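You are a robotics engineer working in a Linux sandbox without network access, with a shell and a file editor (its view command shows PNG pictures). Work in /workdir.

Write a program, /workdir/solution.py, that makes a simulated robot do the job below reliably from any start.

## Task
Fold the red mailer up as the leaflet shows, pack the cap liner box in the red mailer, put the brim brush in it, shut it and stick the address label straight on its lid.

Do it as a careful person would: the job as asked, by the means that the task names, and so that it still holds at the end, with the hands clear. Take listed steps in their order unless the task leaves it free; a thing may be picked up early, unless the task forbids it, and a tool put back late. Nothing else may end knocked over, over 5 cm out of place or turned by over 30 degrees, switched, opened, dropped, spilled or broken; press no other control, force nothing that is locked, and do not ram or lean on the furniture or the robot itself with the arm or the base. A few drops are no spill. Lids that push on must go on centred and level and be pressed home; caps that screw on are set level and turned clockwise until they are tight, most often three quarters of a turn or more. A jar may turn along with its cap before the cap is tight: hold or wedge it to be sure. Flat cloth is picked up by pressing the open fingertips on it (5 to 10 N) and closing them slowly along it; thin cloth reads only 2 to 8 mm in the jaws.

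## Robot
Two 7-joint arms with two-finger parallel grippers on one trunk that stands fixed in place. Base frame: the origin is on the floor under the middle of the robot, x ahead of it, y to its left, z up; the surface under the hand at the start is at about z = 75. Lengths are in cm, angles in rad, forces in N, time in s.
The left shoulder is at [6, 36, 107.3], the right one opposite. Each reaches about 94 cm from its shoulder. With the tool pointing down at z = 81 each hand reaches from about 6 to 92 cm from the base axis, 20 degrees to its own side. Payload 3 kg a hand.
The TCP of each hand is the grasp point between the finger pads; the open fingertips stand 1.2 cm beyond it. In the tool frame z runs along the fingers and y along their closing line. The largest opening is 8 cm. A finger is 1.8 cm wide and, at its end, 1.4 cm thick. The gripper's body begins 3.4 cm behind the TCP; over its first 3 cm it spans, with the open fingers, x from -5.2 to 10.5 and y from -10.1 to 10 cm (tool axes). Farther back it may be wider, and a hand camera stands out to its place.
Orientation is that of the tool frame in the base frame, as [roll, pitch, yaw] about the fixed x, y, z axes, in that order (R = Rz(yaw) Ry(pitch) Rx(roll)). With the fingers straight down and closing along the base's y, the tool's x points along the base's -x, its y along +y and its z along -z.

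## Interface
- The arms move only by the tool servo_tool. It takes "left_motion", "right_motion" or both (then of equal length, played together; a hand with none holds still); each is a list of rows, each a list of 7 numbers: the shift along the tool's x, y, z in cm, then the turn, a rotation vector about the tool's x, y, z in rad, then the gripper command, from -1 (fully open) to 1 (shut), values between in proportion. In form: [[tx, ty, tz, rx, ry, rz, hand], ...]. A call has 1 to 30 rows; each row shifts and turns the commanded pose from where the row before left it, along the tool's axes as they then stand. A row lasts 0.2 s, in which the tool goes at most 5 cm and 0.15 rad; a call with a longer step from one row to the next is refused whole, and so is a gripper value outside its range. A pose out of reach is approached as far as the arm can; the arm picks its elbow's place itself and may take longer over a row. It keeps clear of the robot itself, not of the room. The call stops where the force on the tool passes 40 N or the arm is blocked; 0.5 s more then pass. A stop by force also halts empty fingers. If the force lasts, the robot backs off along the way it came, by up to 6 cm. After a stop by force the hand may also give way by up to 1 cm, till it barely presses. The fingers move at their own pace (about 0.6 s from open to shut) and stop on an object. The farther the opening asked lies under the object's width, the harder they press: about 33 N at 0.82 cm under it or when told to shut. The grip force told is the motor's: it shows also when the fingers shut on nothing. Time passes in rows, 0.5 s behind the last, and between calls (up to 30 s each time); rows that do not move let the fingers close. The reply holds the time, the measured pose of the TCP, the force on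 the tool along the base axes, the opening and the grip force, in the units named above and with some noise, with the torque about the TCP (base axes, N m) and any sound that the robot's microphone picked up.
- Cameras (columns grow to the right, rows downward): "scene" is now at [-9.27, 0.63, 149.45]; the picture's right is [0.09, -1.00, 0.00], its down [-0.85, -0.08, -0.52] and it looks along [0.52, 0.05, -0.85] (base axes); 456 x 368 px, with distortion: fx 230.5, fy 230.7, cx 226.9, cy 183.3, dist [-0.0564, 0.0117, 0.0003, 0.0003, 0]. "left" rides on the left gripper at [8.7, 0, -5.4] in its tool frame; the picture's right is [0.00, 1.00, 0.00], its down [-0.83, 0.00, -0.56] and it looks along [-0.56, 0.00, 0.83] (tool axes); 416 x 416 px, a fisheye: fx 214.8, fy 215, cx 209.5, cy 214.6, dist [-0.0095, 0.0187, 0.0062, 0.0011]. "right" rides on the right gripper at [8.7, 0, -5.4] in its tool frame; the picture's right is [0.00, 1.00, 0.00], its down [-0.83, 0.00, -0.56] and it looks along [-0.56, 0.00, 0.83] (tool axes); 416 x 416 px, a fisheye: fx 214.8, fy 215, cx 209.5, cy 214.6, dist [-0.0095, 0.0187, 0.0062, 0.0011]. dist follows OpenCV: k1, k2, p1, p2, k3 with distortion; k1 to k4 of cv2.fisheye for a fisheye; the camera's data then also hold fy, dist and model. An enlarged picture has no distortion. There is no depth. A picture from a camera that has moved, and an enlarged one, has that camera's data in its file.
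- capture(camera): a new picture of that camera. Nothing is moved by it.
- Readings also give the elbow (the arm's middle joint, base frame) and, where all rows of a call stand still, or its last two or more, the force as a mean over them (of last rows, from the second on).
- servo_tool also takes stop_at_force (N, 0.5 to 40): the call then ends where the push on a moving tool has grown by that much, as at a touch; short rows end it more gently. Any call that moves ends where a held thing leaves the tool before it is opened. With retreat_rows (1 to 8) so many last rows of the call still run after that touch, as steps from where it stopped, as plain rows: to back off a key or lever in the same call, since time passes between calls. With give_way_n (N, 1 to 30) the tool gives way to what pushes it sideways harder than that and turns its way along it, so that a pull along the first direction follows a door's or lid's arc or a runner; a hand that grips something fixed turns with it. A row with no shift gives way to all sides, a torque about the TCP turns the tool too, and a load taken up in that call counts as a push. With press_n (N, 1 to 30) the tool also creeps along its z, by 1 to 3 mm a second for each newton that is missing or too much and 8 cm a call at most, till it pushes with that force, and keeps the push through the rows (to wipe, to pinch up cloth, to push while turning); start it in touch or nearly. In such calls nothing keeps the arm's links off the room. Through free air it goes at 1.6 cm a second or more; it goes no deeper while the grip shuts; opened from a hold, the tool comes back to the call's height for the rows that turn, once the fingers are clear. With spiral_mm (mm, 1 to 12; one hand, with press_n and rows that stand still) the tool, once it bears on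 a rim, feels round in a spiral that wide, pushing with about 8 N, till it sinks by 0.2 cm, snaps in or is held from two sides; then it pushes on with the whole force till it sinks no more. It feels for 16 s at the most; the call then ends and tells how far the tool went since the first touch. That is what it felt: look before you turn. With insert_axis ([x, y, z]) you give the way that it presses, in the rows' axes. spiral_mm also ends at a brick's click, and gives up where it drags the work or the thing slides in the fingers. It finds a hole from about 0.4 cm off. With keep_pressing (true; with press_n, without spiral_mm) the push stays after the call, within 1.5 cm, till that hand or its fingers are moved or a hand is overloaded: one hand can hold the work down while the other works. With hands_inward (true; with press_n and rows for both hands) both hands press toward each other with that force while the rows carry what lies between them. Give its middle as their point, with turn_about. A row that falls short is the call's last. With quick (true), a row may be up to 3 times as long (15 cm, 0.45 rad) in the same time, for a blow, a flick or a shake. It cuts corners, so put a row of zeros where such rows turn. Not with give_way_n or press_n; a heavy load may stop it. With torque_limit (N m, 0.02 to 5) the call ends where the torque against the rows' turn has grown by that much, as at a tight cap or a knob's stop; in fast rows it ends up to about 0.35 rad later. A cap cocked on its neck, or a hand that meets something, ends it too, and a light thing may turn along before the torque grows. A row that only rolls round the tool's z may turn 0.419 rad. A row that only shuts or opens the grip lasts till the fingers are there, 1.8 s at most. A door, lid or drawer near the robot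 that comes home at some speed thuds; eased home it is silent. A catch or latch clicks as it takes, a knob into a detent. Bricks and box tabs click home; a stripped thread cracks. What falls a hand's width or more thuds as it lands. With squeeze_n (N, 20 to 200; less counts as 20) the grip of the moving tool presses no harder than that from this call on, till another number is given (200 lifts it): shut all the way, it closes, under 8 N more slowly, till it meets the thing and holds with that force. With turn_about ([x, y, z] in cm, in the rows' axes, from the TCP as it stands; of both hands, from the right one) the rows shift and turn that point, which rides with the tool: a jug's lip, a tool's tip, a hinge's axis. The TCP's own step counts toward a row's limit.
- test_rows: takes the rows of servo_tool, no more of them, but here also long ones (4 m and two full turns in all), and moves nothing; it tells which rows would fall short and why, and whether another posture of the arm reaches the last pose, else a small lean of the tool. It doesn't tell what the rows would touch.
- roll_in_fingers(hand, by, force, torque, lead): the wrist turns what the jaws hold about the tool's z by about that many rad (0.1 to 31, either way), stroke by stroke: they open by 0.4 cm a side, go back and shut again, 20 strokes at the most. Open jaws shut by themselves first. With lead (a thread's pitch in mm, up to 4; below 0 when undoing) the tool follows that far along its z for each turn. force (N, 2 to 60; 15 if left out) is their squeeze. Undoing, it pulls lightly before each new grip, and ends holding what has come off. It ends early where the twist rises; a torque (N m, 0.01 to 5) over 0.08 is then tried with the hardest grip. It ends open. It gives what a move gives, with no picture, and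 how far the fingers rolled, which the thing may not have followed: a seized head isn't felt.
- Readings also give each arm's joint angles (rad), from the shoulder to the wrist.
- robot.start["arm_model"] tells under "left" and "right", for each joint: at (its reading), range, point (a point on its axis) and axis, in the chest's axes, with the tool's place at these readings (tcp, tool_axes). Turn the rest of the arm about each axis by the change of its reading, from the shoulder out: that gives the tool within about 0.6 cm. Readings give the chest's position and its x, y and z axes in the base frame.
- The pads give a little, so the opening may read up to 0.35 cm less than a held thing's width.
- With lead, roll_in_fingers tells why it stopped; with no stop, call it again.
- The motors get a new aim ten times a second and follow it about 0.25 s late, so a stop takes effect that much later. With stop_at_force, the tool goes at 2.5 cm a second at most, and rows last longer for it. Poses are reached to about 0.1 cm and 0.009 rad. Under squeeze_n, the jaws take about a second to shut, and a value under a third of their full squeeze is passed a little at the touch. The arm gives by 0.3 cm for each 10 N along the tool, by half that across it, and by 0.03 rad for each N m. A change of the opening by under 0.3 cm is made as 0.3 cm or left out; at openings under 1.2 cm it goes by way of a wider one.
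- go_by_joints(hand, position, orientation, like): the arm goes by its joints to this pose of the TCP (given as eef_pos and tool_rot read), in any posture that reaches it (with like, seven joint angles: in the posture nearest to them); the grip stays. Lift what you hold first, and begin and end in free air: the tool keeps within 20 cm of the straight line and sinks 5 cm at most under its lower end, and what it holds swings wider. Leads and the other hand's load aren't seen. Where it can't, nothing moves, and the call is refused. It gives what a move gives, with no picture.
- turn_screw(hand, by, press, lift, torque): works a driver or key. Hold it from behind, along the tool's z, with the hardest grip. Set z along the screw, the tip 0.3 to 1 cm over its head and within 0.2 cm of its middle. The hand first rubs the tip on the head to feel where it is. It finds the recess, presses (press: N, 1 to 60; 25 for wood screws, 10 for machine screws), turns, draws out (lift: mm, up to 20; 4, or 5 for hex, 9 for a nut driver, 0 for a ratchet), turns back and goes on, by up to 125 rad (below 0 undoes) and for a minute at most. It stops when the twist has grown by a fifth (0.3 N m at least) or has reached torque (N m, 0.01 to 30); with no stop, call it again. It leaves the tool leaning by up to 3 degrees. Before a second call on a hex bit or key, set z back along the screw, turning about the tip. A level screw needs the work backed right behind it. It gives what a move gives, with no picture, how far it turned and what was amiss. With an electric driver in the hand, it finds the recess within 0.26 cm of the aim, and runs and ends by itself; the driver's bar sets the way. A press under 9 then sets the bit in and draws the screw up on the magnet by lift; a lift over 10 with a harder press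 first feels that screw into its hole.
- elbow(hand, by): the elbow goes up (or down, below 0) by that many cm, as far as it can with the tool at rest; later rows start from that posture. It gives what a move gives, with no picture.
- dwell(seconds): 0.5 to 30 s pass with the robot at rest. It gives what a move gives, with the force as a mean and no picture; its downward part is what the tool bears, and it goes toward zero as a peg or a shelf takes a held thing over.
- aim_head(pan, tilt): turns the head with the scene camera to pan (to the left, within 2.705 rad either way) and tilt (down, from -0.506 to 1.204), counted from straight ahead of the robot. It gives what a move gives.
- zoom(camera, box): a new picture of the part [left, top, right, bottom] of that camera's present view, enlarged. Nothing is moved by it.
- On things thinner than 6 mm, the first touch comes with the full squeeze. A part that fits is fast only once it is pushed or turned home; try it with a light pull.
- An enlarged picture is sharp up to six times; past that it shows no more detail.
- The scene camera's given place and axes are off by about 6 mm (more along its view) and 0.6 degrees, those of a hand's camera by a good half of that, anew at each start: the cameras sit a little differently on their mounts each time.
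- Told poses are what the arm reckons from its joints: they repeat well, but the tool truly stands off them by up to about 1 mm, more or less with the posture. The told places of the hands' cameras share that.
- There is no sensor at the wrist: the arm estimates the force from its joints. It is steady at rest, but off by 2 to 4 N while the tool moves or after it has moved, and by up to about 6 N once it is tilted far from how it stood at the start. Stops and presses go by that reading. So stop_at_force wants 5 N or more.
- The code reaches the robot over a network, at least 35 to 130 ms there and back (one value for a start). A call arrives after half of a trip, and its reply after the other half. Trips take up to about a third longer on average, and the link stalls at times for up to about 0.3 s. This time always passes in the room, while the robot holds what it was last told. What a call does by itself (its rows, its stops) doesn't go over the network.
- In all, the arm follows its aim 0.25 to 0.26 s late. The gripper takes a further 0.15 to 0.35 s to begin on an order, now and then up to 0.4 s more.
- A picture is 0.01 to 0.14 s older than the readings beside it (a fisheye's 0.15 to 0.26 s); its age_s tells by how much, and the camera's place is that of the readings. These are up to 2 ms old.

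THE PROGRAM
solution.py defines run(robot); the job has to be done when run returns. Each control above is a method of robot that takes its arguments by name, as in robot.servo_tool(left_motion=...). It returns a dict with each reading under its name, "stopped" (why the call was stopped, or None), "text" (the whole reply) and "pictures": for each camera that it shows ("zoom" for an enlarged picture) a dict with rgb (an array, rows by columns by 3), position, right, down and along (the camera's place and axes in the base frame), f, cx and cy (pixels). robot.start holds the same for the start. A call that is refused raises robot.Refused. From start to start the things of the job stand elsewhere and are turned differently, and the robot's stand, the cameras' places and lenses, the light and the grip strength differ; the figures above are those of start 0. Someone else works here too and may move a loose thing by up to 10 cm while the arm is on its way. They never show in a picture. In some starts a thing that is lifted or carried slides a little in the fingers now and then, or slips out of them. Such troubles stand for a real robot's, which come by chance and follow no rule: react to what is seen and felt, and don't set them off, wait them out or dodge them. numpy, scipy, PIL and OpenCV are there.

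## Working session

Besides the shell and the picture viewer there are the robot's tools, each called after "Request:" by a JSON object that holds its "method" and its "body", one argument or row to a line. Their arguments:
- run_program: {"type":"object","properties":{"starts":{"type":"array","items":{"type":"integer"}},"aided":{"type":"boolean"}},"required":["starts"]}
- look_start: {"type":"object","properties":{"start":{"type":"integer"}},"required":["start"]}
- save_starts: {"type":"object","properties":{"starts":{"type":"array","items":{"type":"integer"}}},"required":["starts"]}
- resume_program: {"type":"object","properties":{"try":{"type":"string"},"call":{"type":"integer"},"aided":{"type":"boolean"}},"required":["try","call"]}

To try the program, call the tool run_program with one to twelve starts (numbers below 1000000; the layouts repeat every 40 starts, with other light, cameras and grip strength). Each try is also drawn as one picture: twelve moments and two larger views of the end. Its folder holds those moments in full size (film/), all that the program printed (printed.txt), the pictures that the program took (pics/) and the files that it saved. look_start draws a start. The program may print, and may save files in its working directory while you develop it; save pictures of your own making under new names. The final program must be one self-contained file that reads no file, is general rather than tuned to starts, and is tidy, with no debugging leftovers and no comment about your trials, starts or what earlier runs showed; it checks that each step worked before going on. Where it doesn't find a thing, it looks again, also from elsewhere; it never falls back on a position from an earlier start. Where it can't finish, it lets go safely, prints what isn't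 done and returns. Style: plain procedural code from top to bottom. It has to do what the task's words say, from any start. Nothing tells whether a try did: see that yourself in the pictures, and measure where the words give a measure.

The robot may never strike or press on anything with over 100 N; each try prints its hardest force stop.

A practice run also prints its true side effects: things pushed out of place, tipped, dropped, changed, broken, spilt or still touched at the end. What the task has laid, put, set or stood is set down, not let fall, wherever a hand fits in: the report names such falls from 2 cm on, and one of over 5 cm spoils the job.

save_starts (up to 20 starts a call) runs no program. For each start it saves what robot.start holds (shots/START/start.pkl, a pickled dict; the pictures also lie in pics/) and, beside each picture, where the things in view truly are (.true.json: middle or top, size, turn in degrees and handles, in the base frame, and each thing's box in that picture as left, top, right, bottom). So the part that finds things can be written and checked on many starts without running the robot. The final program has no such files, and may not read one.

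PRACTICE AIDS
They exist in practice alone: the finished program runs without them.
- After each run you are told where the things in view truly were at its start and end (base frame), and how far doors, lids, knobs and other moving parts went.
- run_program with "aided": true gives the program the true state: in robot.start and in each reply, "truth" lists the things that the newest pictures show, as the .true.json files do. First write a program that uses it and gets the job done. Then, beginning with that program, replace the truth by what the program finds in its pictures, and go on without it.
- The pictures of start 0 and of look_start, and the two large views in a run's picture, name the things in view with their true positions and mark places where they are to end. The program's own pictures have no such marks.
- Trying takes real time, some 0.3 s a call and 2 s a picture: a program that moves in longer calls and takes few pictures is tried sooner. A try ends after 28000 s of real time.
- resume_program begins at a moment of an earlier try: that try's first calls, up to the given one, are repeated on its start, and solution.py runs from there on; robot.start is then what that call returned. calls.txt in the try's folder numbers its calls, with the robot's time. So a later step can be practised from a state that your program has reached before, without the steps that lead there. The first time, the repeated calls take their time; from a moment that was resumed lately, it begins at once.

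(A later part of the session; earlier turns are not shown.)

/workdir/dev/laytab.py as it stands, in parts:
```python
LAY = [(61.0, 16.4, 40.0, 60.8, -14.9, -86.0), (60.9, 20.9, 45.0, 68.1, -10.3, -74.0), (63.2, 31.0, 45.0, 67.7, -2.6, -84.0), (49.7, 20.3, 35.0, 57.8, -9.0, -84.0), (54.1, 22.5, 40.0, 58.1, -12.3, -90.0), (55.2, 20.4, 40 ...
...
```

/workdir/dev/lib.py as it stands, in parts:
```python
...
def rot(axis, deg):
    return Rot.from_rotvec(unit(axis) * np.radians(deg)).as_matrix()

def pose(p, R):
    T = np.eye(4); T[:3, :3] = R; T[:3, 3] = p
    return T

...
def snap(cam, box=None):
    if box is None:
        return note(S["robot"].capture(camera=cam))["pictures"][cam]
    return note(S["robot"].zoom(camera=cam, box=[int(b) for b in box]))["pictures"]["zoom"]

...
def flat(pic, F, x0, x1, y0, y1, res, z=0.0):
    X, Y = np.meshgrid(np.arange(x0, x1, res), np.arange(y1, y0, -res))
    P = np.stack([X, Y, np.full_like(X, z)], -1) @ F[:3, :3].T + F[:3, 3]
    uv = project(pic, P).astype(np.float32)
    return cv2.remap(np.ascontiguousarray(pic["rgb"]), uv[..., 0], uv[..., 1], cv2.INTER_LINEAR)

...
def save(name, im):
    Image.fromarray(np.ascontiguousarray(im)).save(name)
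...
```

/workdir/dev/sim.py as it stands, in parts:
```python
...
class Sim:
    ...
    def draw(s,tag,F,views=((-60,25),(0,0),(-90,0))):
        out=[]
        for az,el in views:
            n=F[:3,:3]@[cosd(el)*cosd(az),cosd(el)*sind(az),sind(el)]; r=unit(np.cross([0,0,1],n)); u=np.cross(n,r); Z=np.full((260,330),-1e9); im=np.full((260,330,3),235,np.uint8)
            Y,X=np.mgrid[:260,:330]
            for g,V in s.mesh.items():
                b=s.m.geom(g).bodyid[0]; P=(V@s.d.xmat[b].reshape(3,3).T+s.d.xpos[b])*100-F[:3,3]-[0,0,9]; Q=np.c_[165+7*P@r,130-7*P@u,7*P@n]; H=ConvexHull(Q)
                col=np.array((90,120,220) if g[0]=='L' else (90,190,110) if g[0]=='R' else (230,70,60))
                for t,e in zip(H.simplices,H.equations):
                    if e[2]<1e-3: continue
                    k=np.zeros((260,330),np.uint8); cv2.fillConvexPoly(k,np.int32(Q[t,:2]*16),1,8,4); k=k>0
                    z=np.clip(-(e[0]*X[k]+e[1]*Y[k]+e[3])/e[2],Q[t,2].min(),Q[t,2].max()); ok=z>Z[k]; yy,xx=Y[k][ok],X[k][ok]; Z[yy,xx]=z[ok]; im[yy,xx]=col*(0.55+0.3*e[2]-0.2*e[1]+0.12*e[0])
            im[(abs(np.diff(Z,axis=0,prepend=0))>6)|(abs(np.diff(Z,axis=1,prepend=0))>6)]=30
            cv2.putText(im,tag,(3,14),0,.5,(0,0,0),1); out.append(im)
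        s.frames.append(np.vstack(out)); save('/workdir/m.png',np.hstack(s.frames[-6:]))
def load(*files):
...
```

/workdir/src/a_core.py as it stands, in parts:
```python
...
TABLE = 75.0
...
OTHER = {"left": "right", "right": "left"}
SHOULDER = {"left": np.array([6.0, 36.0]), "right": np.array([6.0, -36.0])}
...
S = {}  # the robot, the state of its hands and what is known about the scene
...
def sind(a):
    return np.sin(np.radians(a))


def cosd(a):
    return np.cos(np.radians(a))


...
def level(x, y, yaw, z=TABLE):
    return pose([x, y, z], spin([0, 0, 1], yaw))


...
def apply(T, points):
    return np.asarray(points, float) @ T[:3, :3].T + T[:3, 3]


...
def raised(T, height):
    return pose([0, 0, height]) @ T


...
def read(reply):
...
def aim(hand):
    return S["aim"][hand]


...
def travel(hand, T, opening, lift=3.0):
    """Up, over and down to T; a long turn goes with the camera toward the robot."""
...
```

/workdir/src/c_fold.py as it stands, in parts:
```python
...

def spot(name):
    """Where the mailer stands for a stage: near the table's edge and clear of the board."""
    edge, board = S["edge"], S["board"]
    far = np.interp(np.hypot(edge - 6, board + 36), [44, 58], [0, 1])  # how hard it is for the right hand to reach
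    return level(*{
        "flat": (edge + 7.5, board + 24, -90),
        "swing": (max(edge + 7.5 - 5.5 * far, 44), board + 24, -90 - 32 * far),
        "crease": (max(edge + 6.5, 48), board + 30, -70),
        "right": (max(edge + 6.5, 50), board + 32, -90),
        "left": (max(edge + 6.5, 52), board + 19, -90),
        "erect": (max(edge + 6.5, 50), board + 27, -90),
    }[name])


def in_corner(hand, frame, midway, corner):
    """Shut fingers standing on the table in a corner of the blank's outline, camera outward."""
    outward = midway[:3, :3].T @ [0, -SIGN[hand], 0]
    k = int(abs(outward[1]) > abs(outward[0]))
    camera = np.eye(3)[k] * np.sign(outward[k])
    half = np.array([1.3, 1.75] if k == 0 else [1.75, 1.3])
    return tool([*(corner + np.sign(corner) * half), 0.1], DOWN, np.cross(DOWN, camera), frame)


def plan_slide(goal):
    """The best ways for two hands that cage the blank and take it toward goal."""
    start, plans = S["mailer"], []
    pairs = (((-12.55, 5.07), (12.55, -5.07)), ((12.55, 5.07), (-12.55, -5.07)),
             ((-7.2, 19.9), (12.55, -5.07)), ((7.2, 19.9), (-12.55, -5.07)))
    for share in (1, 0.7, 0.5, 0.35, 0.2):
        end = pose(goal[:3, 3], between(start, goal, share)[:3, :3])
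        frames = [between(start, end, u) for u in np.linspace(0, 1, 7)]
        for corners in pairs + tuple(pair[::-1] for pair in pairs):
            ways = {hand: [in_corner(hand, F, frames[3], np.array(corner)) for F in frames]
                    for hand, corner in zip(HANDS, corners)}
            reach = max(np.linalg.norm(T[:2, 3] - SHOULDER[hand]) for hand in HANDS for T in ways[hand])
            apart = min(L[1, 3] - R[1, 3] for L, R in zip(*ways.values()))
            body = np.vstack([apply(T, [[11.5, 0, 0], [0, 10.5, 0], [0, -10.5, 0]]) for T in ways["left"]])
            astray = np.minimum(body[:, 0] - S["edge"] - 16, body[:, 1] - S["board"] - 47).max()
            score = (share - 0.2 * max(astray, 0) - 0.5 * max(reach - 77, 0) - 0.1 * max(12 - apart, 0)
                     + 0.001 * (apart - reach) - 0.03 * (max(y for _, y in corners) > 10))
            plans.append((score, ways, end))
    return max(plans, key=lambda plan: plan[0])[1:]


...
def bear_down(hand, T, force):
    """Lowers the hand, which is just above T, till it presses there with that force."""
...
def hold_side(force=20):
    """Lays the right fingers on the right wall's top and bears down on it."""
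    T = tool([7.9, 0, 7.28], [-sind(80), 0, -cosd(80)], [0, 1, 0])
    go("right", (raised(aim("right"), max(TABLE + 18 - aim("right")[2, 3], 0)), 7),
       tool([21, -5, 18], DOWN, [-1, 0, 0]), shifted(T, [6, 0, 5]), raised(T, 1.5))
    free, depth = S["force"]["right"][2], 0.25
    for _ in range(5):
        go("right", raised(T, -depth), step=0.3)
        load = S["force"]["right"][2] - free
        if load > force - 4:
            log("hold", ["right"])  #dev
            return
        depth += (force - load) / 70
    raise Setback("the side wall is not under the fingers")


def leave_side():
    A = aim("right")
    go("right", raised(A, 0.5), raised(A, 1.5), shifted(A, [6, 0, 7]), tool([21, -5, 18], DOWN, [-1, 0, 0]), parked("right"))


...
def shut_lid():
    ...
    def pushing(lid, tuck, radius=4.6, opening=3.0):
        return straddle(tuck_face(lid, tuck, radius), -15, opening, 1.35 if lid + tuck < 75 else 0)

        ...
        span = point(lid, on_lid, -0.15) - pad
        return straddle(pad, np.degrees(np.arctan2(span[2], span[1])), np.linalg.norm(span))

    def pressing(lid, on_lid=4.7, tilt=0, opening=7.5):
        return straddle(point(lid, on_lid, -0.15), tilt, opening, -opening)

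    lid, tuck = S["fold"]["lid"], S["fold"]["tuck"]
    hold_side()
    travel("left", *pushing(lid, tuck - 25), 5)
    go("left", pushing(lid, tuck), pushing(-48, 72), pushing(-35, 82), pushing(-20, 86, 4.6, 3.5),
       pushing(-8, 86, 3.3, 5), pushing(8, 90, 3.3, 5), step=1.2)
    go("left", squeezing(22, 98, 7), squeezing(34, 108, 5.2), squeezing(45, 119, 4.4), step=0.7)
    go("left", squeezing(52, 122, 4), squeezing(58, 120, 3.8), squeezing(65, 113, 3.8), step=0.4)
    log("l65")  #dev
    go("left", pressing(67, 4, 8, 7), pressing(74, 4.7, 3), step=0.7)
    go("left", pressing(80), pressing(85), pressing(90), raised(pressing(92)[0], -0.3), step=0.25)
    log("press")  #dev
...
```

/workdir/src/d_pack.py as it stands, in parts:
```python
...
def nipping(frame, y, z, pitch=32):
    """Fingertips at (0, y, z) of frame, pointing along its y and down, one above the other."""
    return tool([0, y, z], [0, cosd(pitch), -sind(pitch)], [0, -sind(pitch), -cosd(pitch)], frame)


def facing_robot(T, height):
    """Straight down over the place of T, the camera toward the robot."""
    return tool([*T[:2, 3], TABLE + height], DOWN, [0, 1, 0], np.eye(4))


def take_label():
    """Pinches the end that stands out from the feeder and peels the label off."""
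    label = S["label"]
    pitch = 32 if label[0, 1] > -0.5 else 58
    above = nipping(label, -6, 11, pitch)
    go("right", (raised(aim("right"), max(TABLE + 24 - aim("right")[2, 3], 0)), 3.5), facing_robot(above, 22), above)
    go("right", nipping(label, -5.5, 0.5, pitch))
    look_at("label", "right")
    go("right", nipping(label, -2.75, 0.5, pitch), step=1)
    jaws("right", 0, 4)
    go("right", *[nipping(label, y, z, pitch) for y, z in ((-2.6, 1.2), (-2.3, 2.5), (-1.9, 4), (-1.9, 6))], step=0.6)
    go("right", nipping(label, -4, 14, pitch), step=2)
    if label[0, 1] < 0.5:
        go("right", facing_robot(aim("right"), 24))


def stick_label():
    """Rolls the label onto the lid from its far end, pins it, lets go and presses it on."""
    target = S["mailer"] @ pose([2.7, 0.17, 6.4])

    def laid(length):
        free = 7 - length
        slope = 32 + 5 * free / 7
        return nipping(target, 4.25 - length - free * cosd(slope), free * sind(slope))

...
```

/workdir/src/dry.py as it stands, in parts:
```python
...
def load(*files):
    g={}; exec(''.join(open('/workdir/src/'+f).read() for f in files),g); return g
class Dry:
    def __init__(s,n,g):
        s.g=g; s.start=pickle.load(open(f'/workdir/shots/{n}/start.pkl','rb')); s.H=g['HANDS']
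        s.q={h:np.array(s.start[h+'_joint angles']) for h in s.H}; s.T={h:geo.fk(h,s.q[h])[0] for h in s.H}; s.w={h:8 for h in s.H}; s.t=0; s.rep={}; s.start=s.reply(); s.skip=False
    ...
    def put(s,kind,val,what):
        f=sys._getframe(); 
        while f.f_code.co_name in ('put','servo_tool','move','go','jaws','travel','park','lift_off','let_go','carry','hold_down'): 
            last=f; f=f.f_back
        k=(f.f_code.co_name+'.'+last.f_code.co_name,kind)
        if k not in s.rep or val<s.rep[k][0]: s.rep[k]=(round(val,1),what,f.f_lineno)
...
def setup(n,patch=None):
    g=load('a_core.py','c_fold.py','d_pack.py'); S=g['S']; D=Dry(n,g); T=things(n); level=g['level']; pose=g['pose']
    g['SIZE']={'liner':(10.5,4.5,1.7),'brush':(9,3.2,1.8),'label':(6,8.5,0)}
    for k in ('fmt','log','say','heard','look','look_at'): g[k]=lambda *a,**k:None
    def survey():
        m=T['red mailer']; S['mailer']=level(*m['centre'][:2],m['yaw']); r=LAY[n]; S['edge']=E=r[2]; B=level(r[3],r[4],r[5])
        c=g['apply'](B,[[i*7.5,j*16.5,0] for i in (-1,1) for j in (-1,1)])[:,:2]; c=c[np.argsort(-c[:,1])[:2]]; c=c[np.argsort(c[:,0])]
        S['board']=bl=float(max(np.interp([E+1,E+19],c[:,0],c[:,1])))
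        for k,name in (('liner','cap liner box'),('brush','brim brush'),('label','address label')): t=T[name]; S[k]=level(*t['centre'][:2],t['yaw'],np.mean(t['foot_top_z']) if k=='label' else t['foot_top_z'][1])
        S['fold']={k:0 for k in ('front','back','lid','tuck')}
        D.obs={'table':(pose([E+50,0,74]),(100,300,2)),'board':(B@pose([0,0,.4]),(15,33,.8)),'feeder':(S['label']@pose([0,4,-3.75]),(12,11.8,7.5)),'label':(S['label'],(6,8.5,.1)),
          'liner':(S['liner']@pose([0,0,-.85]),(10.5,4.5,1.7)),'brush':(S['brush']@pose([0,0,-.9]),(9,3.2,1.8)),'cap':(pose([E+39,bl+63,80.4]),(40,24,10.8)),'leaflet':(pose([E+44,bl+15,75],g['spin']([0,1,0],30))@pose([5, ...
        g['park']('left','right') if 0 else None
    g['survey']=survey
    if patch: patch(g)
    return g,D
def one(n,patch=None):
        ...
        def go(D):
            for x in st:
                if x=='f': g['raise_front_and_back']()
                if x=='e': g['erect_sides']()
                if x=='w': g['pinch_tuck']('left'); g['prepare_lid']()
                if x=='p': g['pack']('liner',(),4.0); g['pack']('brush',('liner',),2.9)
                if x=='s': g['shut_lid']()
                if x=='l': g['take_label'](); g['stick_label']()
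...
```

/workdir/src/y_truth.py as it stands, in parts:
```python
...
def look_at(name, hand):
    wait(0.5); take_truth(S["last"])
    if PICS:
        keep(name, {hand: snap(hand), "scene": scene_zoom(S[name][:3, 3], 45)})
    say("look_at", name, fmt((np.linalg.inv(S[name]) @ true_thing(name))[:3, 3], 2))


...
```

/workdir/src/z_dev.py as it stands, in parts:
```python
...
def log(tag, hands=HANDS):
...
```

```bash
cd /workdir/src; python - <<'E'
s=open('c_fold.py').read()
a=s.index('    free, depth = S["force"]["right"][2], 0.25'); b=s.index("def leave_side")
s=s[:a]+'    bear_down("right", raised(T, 0.2), force)\n\n\n'+s[b:]
open('c_fold.py','w').write(s)
s=open('dry.py').read()
s=s.replace("    def survey():","    g['bear_down']=lambda h,T,f: g['go'](h,T)\n    def survey():").replace("'hold_down'):","'hold_down','<lambda>'):")
open('dry.py','w').write(s)
E
export OMP_NUM_THREADS=1; python dry.py
```

```text
swing_base near 26 11:-3.5(5, 4) 15:-2.4 2:-1.7 7:-1.5 34:-1.4 27:-1.3 14:-1.2
crease_back near 39 28:-0.7(1, 5) 8:0.1 32:0.3 12:0.4 25:0.4 30:0.4 17:0.5
fold_ears near 39 21:-2.2(5, 5) 19:-1.8 33:-1.2 10:-0.8 16:-0.8 20:-0.6 36:-0.6
latch_side near 34 33:-1.8(5, 5) 21:-1.1 19:-0.8 8:-0.5 34:-0.3 28:-0.2 7:0.1
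crease_wing L:cap 21 18:-0.61 22:-0.6 24:-0.6 28:-0.6 3:-0.6 30:-0.6 31:-0.6
lift_front near 31 16:1.2(5, 1) 34:1.2 1:1.3 19:1.4 11:1.5 8:1.5 10:1.6
slide_to_edge L:leaflet 2 39:-2.11 3:-0.3
crease_front tightL 5 27:-29.8 29:-29.8 18:-29.6 3:-29.6 6:-29.6
raise_side L:cap 8 18:0.11 22:0.1 24:0.1 28:0.1 3:0.1 30:0.1 31:0.1
nudge_back L:cap 8 18:-0.01 22:-0.0 24:-0.0 28:-0.0 3:-0.0 30:-0.0 31:-0.0
roll_side L:cap 8 18:0.11 22:0.1 24:0.1 28:0.1 3:0.1 30:0.1 31:0.1
raise_side R:feeder 2 36:-0.91 6:-0.7
roll_side R:feeder 2 36:-1.61 6:-1.6
hold_side R:feeder 2 36:-2.04 6:-2.0
leave_side R:feeder 2 36:-1.54 6:-1.5
slide_to_edge near 2 7:-6.8(5, 4) 11:2.1
slide_to_edge farR 1 7:0.7
roll_side near 24 33:-1.8(5, 5) 21:-1.3 19:-1.0 34:-0.5 8:-0.4 28:-0.2 7:-0.1
erect_sides near 5 33:1.0(5, 5) 8:1.6 21:1.7 28:1.8 19:2.1
shut_lid farL 4 21:0.5 33:0.5 19:0.7 8:0.7
slide_to_edge R:feeder 2 9:0.12 36:0.3
pinch_tuck farR 1 11:0.7
prepare_lid farR 1 11:0.7
shut_lid MISSL 3 33:-2.7q 21:-1.3 19:-0.6
swing_base farR 2 23:0.7 37:0.7
slide_to_edge L:cap 3 29:-1.52 32:-0.1 24:0.6
crease_front near 1 28:2.2(4, 5)
fold_ears L:cap 1 28:0.25
slide_to_edge tightL 2 31:-30.3 30:-29.7
lift_front tightL 1 31:-29.5
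take_label MISSR 1 33:-37.3q
hold_side R:label 1 36:-0.74
leave_side R:label 1 36:-0.34
```

```bash
cd /workdir/dev; python - <<'E'
from lib import *
import pickle
from laytab import LAY
ims=[]
for n in range(40):
    st=pickle.load(open(f'/workdir/shots/{n}/start.pkl','rb')); E=LAY[n][2]
    im=flat(st['pictures']['scene'],pose([0,0,75],rot([0,0,1],-90)),-70,45,E-3,E+52,0.5).copy()
    im=np.clip(im*(120/np.median(im)),0,255).astype(np.uint8)
    for y in (-50,-30,0): cv2.line(im,(int((y+70)*2),0),(int((y+70)*2),120),(0,255,255) if y==0 else (0,200,0),1)
    cv2.putText(im,f"{n} E{E:.0f}",(3,104),0,0.45,(255,255,0),1); ims.append(im)
save('/workdir/m.png',np.vstack([np.hstack(ims[i:i+5]) for i in range(0,40,5)]))
E
```

```text
(no output)
```

View /workdir/m.png

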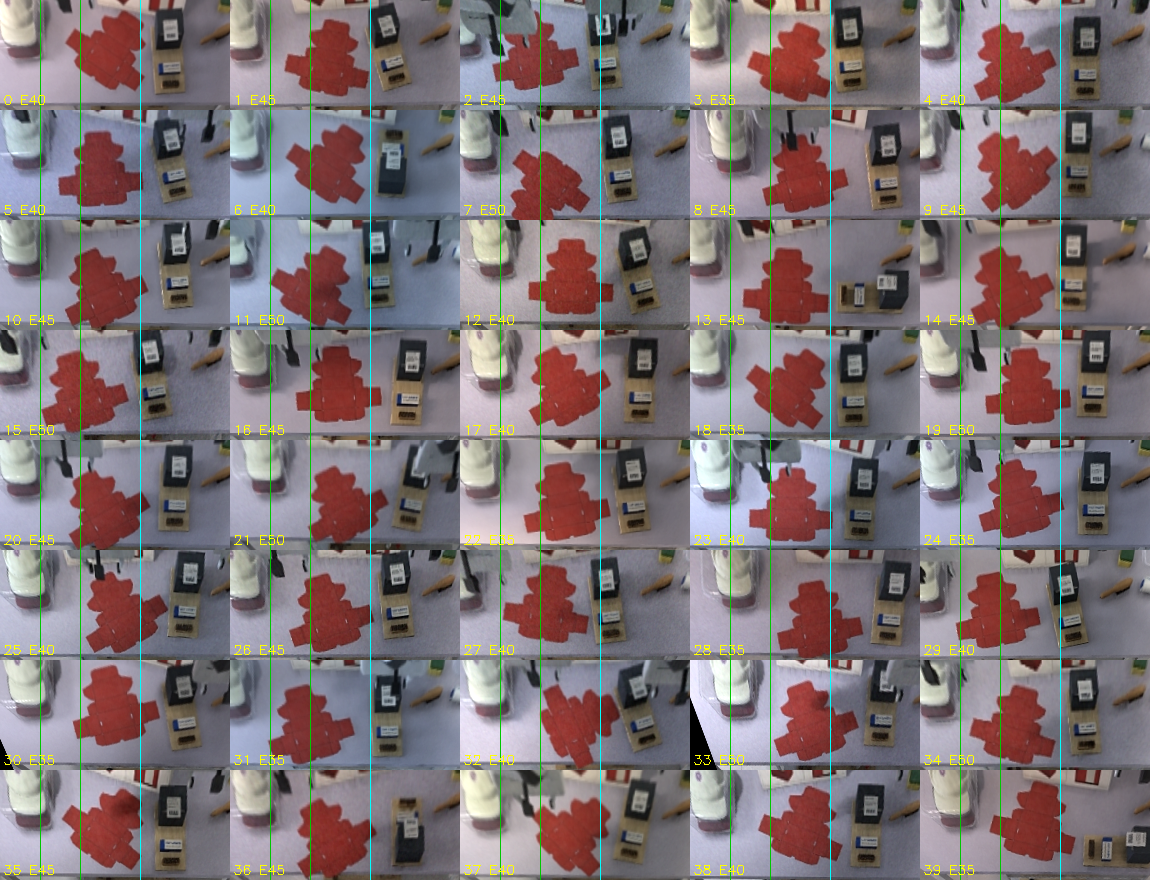

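```bash
cd /workdir/src; python - <<'E'
s=open('c_fold.py').read()
a=s.index("def spot"); b=s.index("def in_corner")
s=s[:a]+'''def spot(name):
    """Where the mailer stands for a stage: near the table's edge and clear of the board."""
    edge, board = S["edge"], S["board"]
    x = max(edge + 6.5, 50)
    far_right = np.interp(np.hypot(edge - 6, board + 36), [44, 58], [0, 1])
    far_left = np.interp(np.hypot(edge + 12, board - 9), [63, 69], [0, 1])
    feeder_beside = np.linalg.norm(apply(S["label"], [0, 4, 0])[:2] - [x, board - 4]) < 13
    return level(*{
        "flat": (edge + 7.5, board + 24, -90),
        "swing": (max(edge + 7.5 - 5.5 * far_right, 44), board + 24, -90 - 32 * far_right),
        "crease": (max(edge + 6.5, 48.5), board + 30, -70),
        "right": (x, board + 32 + 2.5 * feeder_beside, -90),
        "left": (max(x, 52), board + 19, -90),
        "erect": (x, board + 31, -108) if feeder_beside else (x, board + 27 + 3 * far_left, -90 + 10 * far_left),
    }[name])


'''+s[b:]
open('c_fold.py','w').write(s)
E
export OMP_NUM_THREADS=1; ONLY=e,w,p,s,l python dry.py 6 36 33 21 19 8 13 39; cat > /tmp/d1.py <<'E'
import sys; sys.path.insert(0,'/workdir/src'); import dry, numpy as np
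for n in (7,39,29,31,30,9,36):
    def patch(g):
        old=g['plan_slide']
        def ps(goal):
            w,e=old(goal); F=g['S']['mailer']; Fi=np.linalg.inv(F)
            print(n,'from',np.round(F[:2,3]),round(g['yaw_of'](F)),'to',np.round(e[:2,3]),round(g['yaw_of'](e)),[(np.round((Fi@w[h][0])[:2,3]).tolist(),np.round(w[h][0][:2,3]).tolist(),np.round(w[h][-1][:2,3]).tolist(),round(g['yaw_of'](w[h][0]))) for h in w]); return w,e
        g['plan_slide']=ps
        def stop(): raise g['Setback']('x')
        g['lift_front']=stop
    print(dry.one(n,patch))
E
python /tmp/d1.py
```

```text
fold_ears near 8 21:-2.1(5, 5) 19:-1.7 36:-0.9 33:-0.6 39:-0.2 8:0.5 13:1.0
latch_side near 8 33:-1.6(5, 5) 21:-1.1 19:-0.8 8:-0.4 36:0.7 39:1.0 13:1.4
prepare_lid MISSR 1 6:-116.9q567
pinch_tuck MISSR 1 6:-121.6q567
crease_wing L:cap 3 36:-1.01 6:-1.0 39:-0.6
hold_side MISSR 1 6:-116.5q567
hold_side R:feeder 1 6:0.05
roll_side near 6 33:-1.7(5, 5) 21:-1.3 19:-1.1 8:-0.3 36:1.3 39:1.9
erect_sides near 4 33:1.1(5, 5) 21:1.7 8:1.7 19:2.1
shut_lid MISSL 3 21:-33.5q 19:-19.5 33:-1.3
shut_lid farL 2 21:0.2 33:0.5
take_label MISSR 1 33:-13.3q6
stick_label MISSL 1 21:-33.5q
raise_side L:cap 1 39:0.11
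nudge_back L:cap 1 39:-0.01
roll_side L:cap 1 39:0.11
7 from [67. 26.] 54 to [58. 23.] 25 [([9.0, 21.0], [55.0, 45.0], [57.0, 46.0], 144), ([-14.0, -6.0], [64.0, 10.0], [47.0, 11.0], -36)]
7 from [58. 23.] 25 to [58. 23.] 2 [([14.0, 6.0], [68.0, 35.0], [72.0, 30.0], 115), ([-14.0, -6.0], [47.0, 11.0], [43.0, 16.0], -65)]
7 from [58. 23.] 2 to [58. 23.] -16 [([14.0, 6.0], [72.0, 30.0], [73.0, 25.0], 92), ([-14.0, -6.0], [43.0, 16.0], [42.0, 21.0], -88)]
7 from [58. 23.] -16 to [58. 23.] -90 [([-14.0, 7.0], [46.0, 34.0], [64.0, 37.0], 164), ([14.0, -7.0], [69.0, 13.0], [51.0, 9.0], -16)]
7 E50 bl-1 t38: slide_to_edge.move near -6.8 (5, 4) | slide_to_edge.move farR 0.7  | end setback 0 x
39 from [53. 14.] -105 to [42. 13.] -90 [([-8.0, 22.0], [76.0, 17.0], [64.0, 21.0], 75), ([14.0, -7.0], [43.0, 2.0], [36.0, -1.0], -105)]
39 E35 bl-11 t10: slide_to_edge.move L:leaflet -2.1 1 | end setback 0 x
29 from [56. 31.] -79 to [48. 27.] -90 [([-14.0, 7.0], [60.0, 46.0], [54.0, 41.0], 101), ([14.0, -7.0], [52.0, 16.0], [41.0, 13.0], -79)]
29 E40 bl3 t10: slide_to_edge.move L:cap -1.5 2 | end setback 0 x
31 from [48. 28.] -74 to [42. 23.] -90 [([-14.0, -7.0], [37.0, 40.0], [36.0, 37.0], 106), ([14.0, 7.0], [58.0, 17.0], [49.0, 9.0], -74)]
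31 E35 bl-1 t10: slide_to_edge.move tightL -30.3  | end setback 0 x
30 from [56. 11.] -75 to [42. 10.] -90 [([-14.0, -7.0], [46.0, 23.0], [36.0, 24.0], 105), ([14.0, 7.0], [66.0, -1.0], [49.0, -4.0], -75)]
30 E35 bl-14 t12: slide_to_edge.move tightL -29.7  | end setback 0 x
9 from [62. 19.] -52 to [52. 23.] -90 [([-14.0, 7.0], [59.0, 34.0], [59.0, 36.0], 128), ([14.0, -7.0], [65.0, 4.0], [46.0, 9.0], -52)]
9 E45 bl-1 t12: slide_to_edge.move R:feeder 0.1 2 | end setback 0 x
36 from [56. 17.] -58 to [52. 14.] -90 [([-14.0, 7.0], [55.0, 33.0], [59.0, 28.0], 122), ([14.0, -7.0], [58.0, 2.0], [46.0, 0.0], -58)]
36 E45 bl-10 t11: slide_to_edge.move R:feeder 0.3 2 | end setback 0 x
```

```bash
cd /workdir/src; python - <<'E'
s=open('c_fold.py').read()
a=s.index("            reach = max(np.linalg.norm(T[:2, 3] - SHOULDER"); b=s.index("            plans.append((score, ways, end))")
s=s[:a]+'''            score = share - awkwardness(ways) - 0.03 * (max(y for _, y in corners) > 10)
'''+s[b:]
s=s.replace('''def plan_slide(goal):''','''def awkwardness(ways):
    """Grows as the hands get out of easy reach, near each other or off the clear part of the table."""
    places = {hand: np.array([T[:2, 3] for T in ways[hand]]) for hand in HANDS}
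    reach = np.array([np.linalg.norm(places[hand] - SHOULDER[hand], axis=1) for hand in HANDS])
    apart = min(np.linalg.norm(places[hand] + share * (SHOULDER[hand] - places[hand]) - places[OTHER[hand]], axis=1).min()
                for hand in HANDS for share in (0, 0.15, 0.3, 0.45))
    body = np.vstack([apply(T, [[11.5, 0, 0], [0, 10.5, 0], [0, -10.5, 0]]) for hand in HANDS for T in ways[hand]])
    depth, side = body[:, 0] - S["edge"], body[:, 1] - S["board"]
    astray = max(np.minimum(depth - 16, side - 47).max(), depth.max() - 45, 0)
    return (0.2 * astray + 0.5 * max(reach.max() - 77, 0) + 0.2 * max(37 - reach.min(), 0) + 0.15 * max(22 - apart, 0)
            + 0.001 * (reach.max() - apart))


def plan_slide(goal):''')
s=s.replace('travel("left", *pushing(lid, tuck - 25), 5)','travel("left", *pushing(lid, tuck - 25), 0)')
open('c_fold.py','w').write(s)
s=open('d_pack.py').read()
a=s.index("def take_label"); b=s.index("def stick_label")
s=s[:a]+'''def take_label(pitch=50):
    """Lifts the end that stands out from the feeder, pinches it and peels the label off."""
    def under(angle, opening):
        end = nipping(S["label"], -1.95 - 2.3 * cosd(angle), 2.3 * sind(angle), pitch)
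        return end @ pose([0, -opening / 2, 1.36]), opening

    above = nipping(S["label"], -6, 11, pitch)
    go("right", (raised(aim("right"), max(TABLE + 24 - aim("right")[2, 3], 0)), 4), facing_robot(above, 22), above)
    go("right", nipping(S["label"], -4.5, 4, pitch))
    look_at("label", "right")
    go("right", nipping(S["label"], -4.5, -0.3, pitch), under(-10, 4), step=1)
    go("right", *[under(a, np.interp(a, [0, pitch], [4, 1.2])) for a in np.linspace(0, pitch, 5)], step=0.5)
    go("right", (under(pitch, 0)[0], 0), (under(pitch, 0)[0], 0))
    log("nipped", ["right"])  #dev
    go("right", *[nipping(S["label"], y, z, pitch) for y, z in ((-2.4, 1.4), (-2.2, 2.5), (-1.9, 4), (-1.9, 6))], step=0.6)
    go("right", nipping(S["label"], -4, 14, pitch), step=2)
    log("peeled", ["right"])  #dev
    if S["label"][0, 1] < 0.5:
        go("right", facing_robot(aim("right"), 24))


'''+s[b:]
open('d_pack.py','w').write(s)
E
export OMP_NUM_THREADS=1; ONLY=s,l python dry.py;  python /tmp/d1.py | cut -c1-200; ONLY=f python dry.py | grep slide
```

```text
7 from [67. 26.] 54 to [58. 23.] 25 [([9.0, 21.0], [55.0, 45.0], [57.0, 46.0], 144), ([-14.0, -6.0], [64.0, 10.0], [47.0, 11.0], -36)]
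7 from [58. 23.] 25 to [58. 23.] 2 [([9.0, 21.0], [57.0, 46.0], [66.0, 45.0], 115), ([-14.0, -6.0], [47.0, 11.0], [43.0, 16.0], -65)]
7 from [58. 23.] 2 to [58. 23.] -16 [([14.0, 6.0], [72.0, 30.0], [73.0, 25.0], 92), ([-14.0, -6.0], [43.0, 16.0], [42.0, 21.0], -88)]
7 from [58. 23.] -16 to [58. 23.] -90 [([-14.0, 7.0], [46.0, 34.0], [64.0, 37.0], 164), ([14.0, -7.0], [69.0, 13.0], [51.0, 9.0], -16)]
7 E50 bl-1 t39: slide_to_edge.move L:cap -0.7 1 | slide_to_edge.move near -6.8 (5, 4) | slide_to_edge.move farR 0.7  | end setback 0 x
39 from [53. 14.] -105 to [42. 13.] -90 [([-14.0, 7.0], [63.0, 26.0], [49.0, 27.0], 75), ([14.0, -7.0], [43.0, 2.0], [36.0, -1.0], -105)]
39 E35 bl-11 t10: end setback 0 x
29 from [56. 31.] -79 to [48. 27.] -90 [([-14.0, 7.0], [60.0, 46.0], [54.0, 41.0], 101), ([14.0, -7.0], [52.0, 16.0], [41.0, 13.0], -79)]
29 E40 bl3 t10: slide_to_edge.move L:cap -1.5 2 | end setback 0 x
31 from [48. 28.] -74 to [42. 23.] -90 [([-14.0, 7.0], [50.0, 43.0], [49.0, 37.0], 106), ([14.0, -7.0], [45.0, 13.0], [36.0, 9.0], -74)]
31 E35 bl-1 t10: end setback 0 x
30 from [56. 11.] -75 to [42. 10.] -90 [([-14.0, 7.0], [59.0, 26.0], [49.0, 24.0], 105), ([14.0, -7.0], [53.0, -4.0], [36.0, -4.0], -75)]
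30 E35 bl-14 t12: slide_to_edge.move L:cap -0.5 2 | end setback 0 x
9 from [62. 19.] -52 to [52. 23.] -90 [([-14.0, 7.0], [59.0, 34.0], [59.0, 36.0], 128), ([14.0, -7.0], [65.0, 4.0], [46.0, 9.0], -52)]
9 E45 bl-1 t12: slide_to_edge.move R:feeder 0.1 2 | end setback 0 x
36 from [56. 17.] -58 to [52. 14.] -90 [([-14.0, 7.0], [55.0, 33.0], [59.0, 28.0], 122), ([14.0, -7.0], [58.0, 2.0], [46.0, 0.0], -58)]
36 E45 bl-10 t11: slide_to_edge.move R:feeder 0.3 2 | end setback 0 x
slide_to_edge L:cap 7 29:-1.52 7:-0.7 11:-0.5 30:-0.5 35:-0.4 32:-0.1 24:0.6
slide_to_edge near 1 7:-6.8(5, 4)
slide_to_edge farR 1 7:0.7
slide_to_edge R:feeder 2 9:0.12 36:0.3
```

```bash
cd /workdir/src; ./mk
```

```text
(no output)
```

Request:
{"method": "run_program", "body": {
  "starts": [3,6,7,33],
  "aided": true
}}

```text
start 3: the program ran to its end; ended at 606 s after 366 calls; force stops 0; side effects: none; picture: runs/076_start3/film.png
truly, at the start (base frame, cm): red mailer middle [49.7, 20.3, 75.1], turned -111.0 degrees; cap liner box middle [52.3, -9.6, 76.6], turned -84.0 degrees; red mailer inside top [50.1, 20.2, 75.3], turned -111.0 degrees; brim brush middle [44.9, -10.5, 76.7], turned -84.0 degrees; address label middle [63.3, -8.4, 83.3], turned -84.0 degrees; red mailer left outer wall middle [53.9, 30.9, 75.1], turned to -0.0 degrees (shut 90.0, open 0.0); cap brush middle [65.9, -32.8, 76.6], turned -62.0 degrees; red mailer left wall top middle [55.2, 34.1, 75.1], turned to -0.0 degrees (shut 90.0, open 0.0); red mailer left back ear middle [60.7, 26.9, 75.1], turned to 0.0 degrees (shut 90.0, open 0.0); red mailer left front ear middle [46.2, 32.6, 75.1], turned to -0.0 degrees (shut 90.0, open 0.0); red mailer left inner wall middle [56.4, 37.1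, 75.1], turned to -0.0 degrees (shut 90.0, open 0.0); red mailer back wall middle [57.2, 17.4, 75.1], turned to -0.0 degrees (shut 90.0, open 0.0); label feeder middle [67.3, -8.0, 79.5], turned -84.0 degrees; red mailer front wall middle [42.4, 23.2, 75.1], turned to 0.0 degrees (shut 90.0, open 0.0); red mailer left lid wing middle [67.8, 23.3, 75.1], turned to 0.0 degrees (shut 90.0, open 0.0); parcel board middle [57.8, -9.0, 75.4], turned -84.0 degrees
truly, at the end (base frame, cm): address label middle [50.9, 22.0, 81.2], turned -88.0 degrees; red mailer left wall top middle [50.5, 32.7, 81.3], turned to 80.1 degrees (shut 90.0, open 0.0); red mailer right wall top middle [50.8, 16.7, 81.2], turned to 94.7 degrees (shut 90.0, open 0.0); red mailer left outer wall middle [50.4, 33.0, 78.2], turned to 89.6 degrees (shut 90.0, open 0.0); red mailer right outer wall middle [50.8, 16.3, 78.2], turned to 89.6 degrees (shut 90.0, open 0.0); red mailer right lid wing middle [51.0, 17.5, 78.8], turned to 90.2 degrees (shut 90.0, open 0.0); red mailer left inner wall middle [50.5, 32.3, 78.4], turned to 99.1 degrees (shut 90.0, open 0.0); red mailer lid middle [50.7, 24.7, 81.0], turned to 91.5 degrees (shut 90.0, open 0.0); red mailer front wall middle [45.7, 24.6, 78.2], turned to 89.2 degrees (shut 90.0, open 0.0); red mailer tuck flap middle [46.0, 24.6, 78.1], turned to 88.1 degrees (shut 90.0, open 0.0); red mailer back wall middle [55.5, 24.8, 78.2], turned to 91.3 degrees (shut 90.0, open 0.0); parcel board middle [57.8, -9.0, 75.4], turned -84.0 degrees; label feeder middle [67.3, -8.0, 79.5], turned -84.0 degrees; box lid middle [71.4, 60.8, 85.0], turned -88.0 degrees; baseball cap middle [72.3, 61.4, 79.9], its own corners [[57.5, 68.0, 76.5], [58.4, 53.0,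 76.3], [79.4, 53.8, 76.5], [85.2, 70.7, 81.1]], 68% lying open; baseball cap middle [74.5, 60.4, 82.4], its own corners [[61.6, 68.5, 78.7], [61.6, 54.1, 77.7], [82.4, 53.0, 81.0], [82.1, 66.6, 83.2]], 71% lying open
truly, parts that move: red mailer left outer wall turns from 90 (shut) to 0 (open) degrees: -0 at the start, -1.3 to 90.5 on the way, 89.6 at the end; red mailer left wall top turns from 90 (shut) to 0 (open) degrees: -0 at the start, -0 to 81.9 on the way, 80.1 at the end; red mailer left back ear turns from 90 (shut) to 0 (open) degrees: 0 at the start, -16.2 to 148.9 on the way, 89.4 at the end; red mailer left front ear turns from 90 (shut) to 0 (open) degrees: -0 at the start, -20.7 to 150.7 on the way, 89.4 at the end; red mailer left inner wall turns from 90 (shut) to 0 (open) degrees: -0 at the start, -0 to 110.6 on the way, 99.1 at the end; red mailer back wall turns from 90 (shut) to 0 (open) degrees: -0 at the start, -0 to 143.7 on the way, 91.3 at the end; red mailer front wall turns from 90 (shut) to 0 (open) degrees: 0 at the start, 0 to 145.7 on the way, 89.2 at the end; red mailer left lid wing turns from 90 (shut) to 0 (open) degrees: 0 at the start, 0 to 158.5 on the way, 92 at the end

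start 6: the program ran to its end; ended at 103 s after 111 calls; force stops 0; side effects: none; picture: runs/076_start6/film.png
truly, at the start (base frame, cm): red mailer middle [59.9, 22.1, 75.1], turned -124.0 degrees; cap liner box middle [69.7, -11.5, 76.6], turned 85.0 degrees; red mailer inside top [60.2, 21.9, 75.3], turned -124.0 degrees; brim brush middle [77.2, -12.1, 76.7], turned 85.0 degrees; address label middle [58.7, -10.7, 83.3], turned 85.0 degrees; cap brush middle [70.9, -32.8, 76.6], turned -62.0 degrees; label feeder middle [54.7, -10.4, 79.5], turned 85.0 degrees; parcel board middle [64.3, -11.1, 75.4], turned 85.0 degrees; red mailer left front ear middle [59.1, 34.9, 75.1], turned to -0.0 degrees (shut 90.0, open 0.0); lint roller roll middle [72.2, -50.7, 77.6], turned to 0.0 degrees (shut 0.0, open 360.0); red mailer front wall middle [53.3, 26.5, 75.1], turned to 0.0 degrees (shut 90.0, open 0.0); red mailer left outer wall middle [66.3, 31.6, 75.1], turned to -0.0 degrees (shut 90.0, open 0.0); sponge middle [89.0, -38.5, 76.6]; red mailer left wall top middle [68.1, 34.4, 75.1], turned to -0.0 degrees (shut 90.0, open 0.0); red mailer left inner wall middle [70.0, 37.1, 75.1], turned to -0.0 degrees (shut 90.0, open 0.0); red mailer right lid wing middle [67.7, 5.5, 75.1], turned to 0.0 degrees (shut 90.0, open 0.0)
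truly, at the end (base frame, cm): red mailer middle [48.6, 21.9, 75.2], turned -87.0 degrees; cap liner box middle [69.7, -11.5, 76.6], turned 85.0 degrees; red mailer inside top [49.0, 22.0, 75.3], turned -87.0 degrees; brim brush middle [77.2, -12.1, 76.7], turned 85.0 degrees; address label middle [58.7, -10.7, 83.3], turned 85.0 degrees; red mailer left back ear middle [55.9, 32.5, 75.2], turned to 0.1 degrees (shut 90.0, open 0.0); red mailer right front ear middle [41.4, 11.4, 75.2], turned to 0.0 degrees (shut 90.0, open 0.0); red mailer left wall top middle [47.8, 36.7, 75.2], turned to 0.0 degrees (shut 90.0, open 0.0); red mailer left outer wall middle [48.0, 33.3, 75.2], turned to -0.0 degrees (shut 90.0, open 0.0); red mailer left inner wall middle [47.6, 40.0, 75.2], turned to 0.0 degrees (shut 90.0, open 0.0); red mailer right wall top middle [49.5, 7.2, 75.2], turned to 0.0 degrees (shut 90.0, open 0.0); red mailer right outer wall middle [49.3, 10.6, 75.2], turned to 0.0 degrees (shut 90.0, open 0.0); red mailer right inner wall middle [49.7, 3.9, 75.2], turned to 0.0 degrees (shut 90.0, open 0.0); red mailer left lid wing middle [63.8, 32.2, 75.2], turned to 0.0 degrees (shut 90.0, open 0.0); red mailer back wall middle [56.6, 22.4, 75.2], turned to -0.0 degrees (shut 90.0, open 0.0); red mailer front wall middle [40.7, 21.5, 75.2], turned to -0.0 degrees (shut 90.0, open 0.0)
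truly, parts that move: red mailer left front ear turns from 90 (shut) to 0 (open) degrees: -0 at the start, -0 to -0 on the way, -0 at the end; lint roller roll turns from 0 (shut) to 360 (open) degrees: 0 at the start, 0 to 0 on the way, 0 at the end; red mailer front wall turns from 90 (shut) to 0 (open) degrees: 0 at the start, 0 to 0 on the way, -0 at the end; red mailer left outer wall turns from 90 (shut) to 0 (open) degrees: -0 at the start, -0 to -0 on the way, -0 at the end; red mailer left wall top turns from 90 (shut) to 0 (open) degrees: -0 at the start, -0 to -0 on the way, 0 at the end; red mailer left inner wall turns from 90 (shut) to 0 (open) degrees: -0 at the start, -0 to -0 on the way, 0 at the end; red mailer right lid wing turns from 90 (shut) to 0 (open) degrees: 0 at the start, 0 to 0 on the way, 0 at the end; red mailer right inner wall turns from 90 (shut) to 0 (open) degrees: -0 at the start, -0 to -0 on the way, 0 at the end

start 7: the program ran to its end; ended at 51 s after 57 calls; force stops 0; side effects: none; picture: runs/076_start7/film.png
truly, at the start (base frame, cm): red mailer middle [67.1, 25.5, 75.1], turned 54.0 degrees; cap liner box middle [67.4, -8.7, 76.6], turned -82.0 degrees; red mailer inside top [66.7, 25.7, 75.3], turned 54.0 degrees; brim brush middle [60.0, -9.7, 76.7], turned -82.0 degrees; address label middle [78.3, -7.2, 83.3], turned -82.0 degrees; parcel board middle [72.8, -7.9, 75.4], turned -82.0 degrees; cap brush middle [80.9, -32.8, 76.6], turned -62.0 degrees; label feeder middle [82.4, -6.6, 79.5], turned -82.0 degrees; red mailer left lid wing middle [48.8, 27.1, 75.1], turned to 0.0 degrees (shut 90.0, open 0.0); red mailer left back ear middle [54.8, 21.9, 75.1], turned to 0.0 degrees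 (shut 90.0, open 0.0); red mailer lid middle [54.3, 34.8, 75.1], turned to -0.0 degrees (shut 90.0, open 0.0); red mailer back wall middle [60.6, 30.2, 75.1], turned to -0.0 degrees (shut 90.0, open 0.0); red mailer left outer wall middle [60.3, 16.3, 75.1], turned to -0.0 degrees (shut 90.0, open 0.0); red mailer left wall top middle [58.4, 13.5, 75.1], turned to -0.0 degrees (shut 90.0, open 0.0); red mailer tuck flap middle [48.3, 39.1, 75.1], turned to -0.0 degrees (shut 90.0, open 0.0); red mailer left inner wall middle [56.4, 10.9, 75.1], turned to -0.0 degrees (shut 90.0, open 0.0)
truly, at the end (base frame, cm): red mailer middle [56.9, 23.3, 75.2], turned -11.0 degrees; cap liner box middle [67.4, -8.7, 76.6], turned -82.0 degrees; red mailer inside top [57.0, 23.7, 75.3], turned -11.0 degrees; brim brush middle [60.0, -9.7, 76.7], turned -82.0 degrees; address label middle [78.3, -7.2, 83.3], turned -82.0 degrees; red mailer left back ear middle [48.5, 32.9, 75.2], turned to 0.0 degrees (shut 90.0, open 0.0); red mailer right front ear middle [65.3, 13.6, 75.2], turned to 0.0 degrees (shut 90.0, open 0.0); red mailer left wall top middle [42.4, 26.2, 75.0], turned to -0.4 degrees (shut 90.0, open 0.0); red mailer left outer wall middle [45.7, 25.5, 75.1], turned to -1.3 degrees (shut 90.0, open 0.0); red mailer right wall top middle [71.4, 20.4, 75.2], turned to 0.0 degrees (shut 90.0, open 0.0); red mailer right outer wall middle [68.1, 21.0, 75.2], turned to -0.0 degrees (shut 90.0, open 0.0); red mailer left inner wall middle [39.2, 26.9, 74.9], turned to -0.1 degrees (shut 90.0, open 0.0); red mailer right inner wall middle [74.6, 19.7, 75.2], turned to 0.0 degrees (shut 90.0, open 0.0); red mailer left lid wing middle [50.8, 40.6, 75.2], turned to 0.0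 degrees (shut 90.0, open 0.0); red mailer back wall middle [58.5, 31.1, 75.2], turned to -0.0 degrees (shut 90.0, open 0.0); red mailer front wall middle [55.4, 15.5, 75.2], turned to 0.0 degrees (shut 90.0, open 0.0)
truly, parts that move: red mailer left lid wing turns from 90 (shut) to 0 (open) degrees: 0 at the start, 0 to 0 on the way, 0 at the end; red mailer left back ear turns from 90 (shut) to 0 (open) degrees: 0 at the start, 0 to 0 on the way, 0 at the end; red mailer lid turns from 90 (shut) to 0 (open) degrees: -0 at the start, -0 to -0 on the way, -0 at the end; red mailer back wall turns from 90 (shut) to 0 (open) degrees: -0 at the start, -0 to -0 on the way, -0 at the end; red mailer left outer wall turns from 90 (shut) to 0 (open) degrees: -0 at the start, -1.3 to -0 on the way, -1.3 at the end; red mailer left wall top turns from 90 (shut) to 0 (open) degrees: -0 at the start, -0.4 to -0 on the way, -0.4 at the end; red mailer tuck flap turns from 90 (shut) to 0 (open) degrees: -0 at the start, -0 to -0 on the way, 0 at the end; red mailer left inner wall turns from 90 (shut) to 0 (open) degrees: -0 at the start, -0.1 to -0 on the way, -0.1 at the end

start 33: the program ran to its end; ended at 94 s after 111 calls; force stops 0; side effects: none; picture: runs/076_start33/film.png
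truly, at the start (base frame, cm): red mailer middle [63.9, 7.2, 75.1], turned -70.0 degrees; cap liner box middle [68.6, -24.7, 76.6], turned -94.0 degrees; red mailer inside top [64.3, 7.3, 75.3], turned -70.0 degrees; brim brush middle [61.2, -24.3, 76.7], turned -94.0 degrees; address label middle [79.7, -25.5, 83.3], turned -94.0 degrees; red mailer left back ear middle [67.8, 19.4, 75.1], turned to 0.0 degrees (shut 90.0, open 0.0); red mailer left wall top middle [58.8, 21.0, 75.1], turned to -0.0 degrees (shut 90.0, open 0.0); red mailer left inner wall middle [57.7, 24.1, 75.1], turned to -0.0 degrees (shut 90.0, open 0.0); red mailer left outer wall middle [60.0, 17.9, 75.1], turned to -0.0 degrees (shut 90.0, open 0.0); red mailer left lid wing middle [75.4, 21.4, 75.1], turned to 0.0 degrees (shut 90.0, open 0.0); red mailer left front ear middle [53.1, 14.0, 75.1], turned to -0.0 degrees (shut 90.0, open 0.0); red mailer back wall middle [71.4, 9.9, 75.1], turned to -0.0 degrees (shut 90.0, open 0.0); red mailer lid middle [78.7, 12.6, 75.1], turned to -0.0 degrees (shut 90.0, open 0.0); box lid middle [86.3, 45.8, 85.0], turned -88.0 degrees; red mailer front wall middle [56.5, 4.4, 75.1], turned to 0.0 degrees (shut 90.0, open 0.0); red mailer tuck flap middle [85.7, 15.1, 75.1], turned to -0.0 degrees (shut 90.0, open 0.0)
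truly, at the end (base frame, cm): red mailer middle [58.7, 7.7, 75.2], turned -87.0 degrees; cap liner box middle [68.6, -24.7, 76.6], turned -94.0 degrees; red mailer inside top [59.1, 7.7, 75.3], turned -87.0 degrees; brim brush middle [61.2, -24.3, 76.7], turned -94.0 degrees; address label middle [79.7, -25.5, 83.3], turned -94.0 degrees; red mailer left back ear middle [65.9, 18.2, 75.2], turned to 0.0 degrees (shut 90.0, open 0.0); red mailer right front ear middle [51.5, -2.9, 75.2], turned to 0.1 degrees (shut 90.0, open 0.0); red mailer left wall top middle [57.9, 22.4, 75.2], turned to 0.0 degrees (shut 90.0, open 0.0); red mailer left outer wall middle [58.0, 19.1, 75.2], turned to -0.0 degrees (shut 90.0, open 0.0); red mailer left inner wall middle [57.7, 25.7, 75.2], turned to 0.0 degrees (shut 90.0, open 0.0); red mailer right wall top middle [59.5, -7.1, 75.2], turned to 0.0 degrees (shut 90.0, open 0.0); red mailer right outer wall middle [59.4, -3.7, 75.2], turned to 0.0 degrees (shut 90.0, open 0.0); red mailer right inner wall middle [59.7, -10.4, 75.2], turned to 0.0 degrees (shut 90.0, open 0.0); red mailer left lid wing middle [73.9, 18.0, 75.2], turned to 0.0 degrees (shut 90.0, open 0.0); red mailer front wall middle [50.8, 7.2, 75.2], turned to -0.0 degrees (shut 90.0, open 0.0); red mailer back wall middle [66.7, 8.1, 75.2], turned to -0.0 degrees (shut 90.0, open 0.0)
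truly, parts that move: red mailer left back ear turns from 90 (shut) to 0 (open) degrees: 0 at the start, 0 to 0.1 on the way, 0 at the end; red mailer left wall top turns from 90 (shut) to 0 (open) degrees: -0 at the start, -0 to -0 on the way, 0 at the end; red mailer left inner wall turns from 90 (shut) to 0 (open) degrees: -0 at the start, -0 to -0 on the way, 0 at the end; red mailer left outer wall turns from 90 (shut) to 0 (open) degrees: -0 at the start, -0 to -0 on the way, -0 at the end; red mailer left lid wing turns from 90 (shut) to 0 (open) degrees: 0 at the start, 0 to 0 on the way, 0 at the end; red mailer left front ear turns from 90 (shut) to 0 (open) degrees: -0 at the start, -0 to -0 on the way, -0 at the end; red mailer back wall turns from 90 (shut) to 0 (open) degrees: -0 at the start, -0 to -0 on the way, -0 at the end; red mailer lid turns from 90 (shut) to 0 (open) degrees: -0 at the start, -0 to -0 on the way, -0 at the end
```

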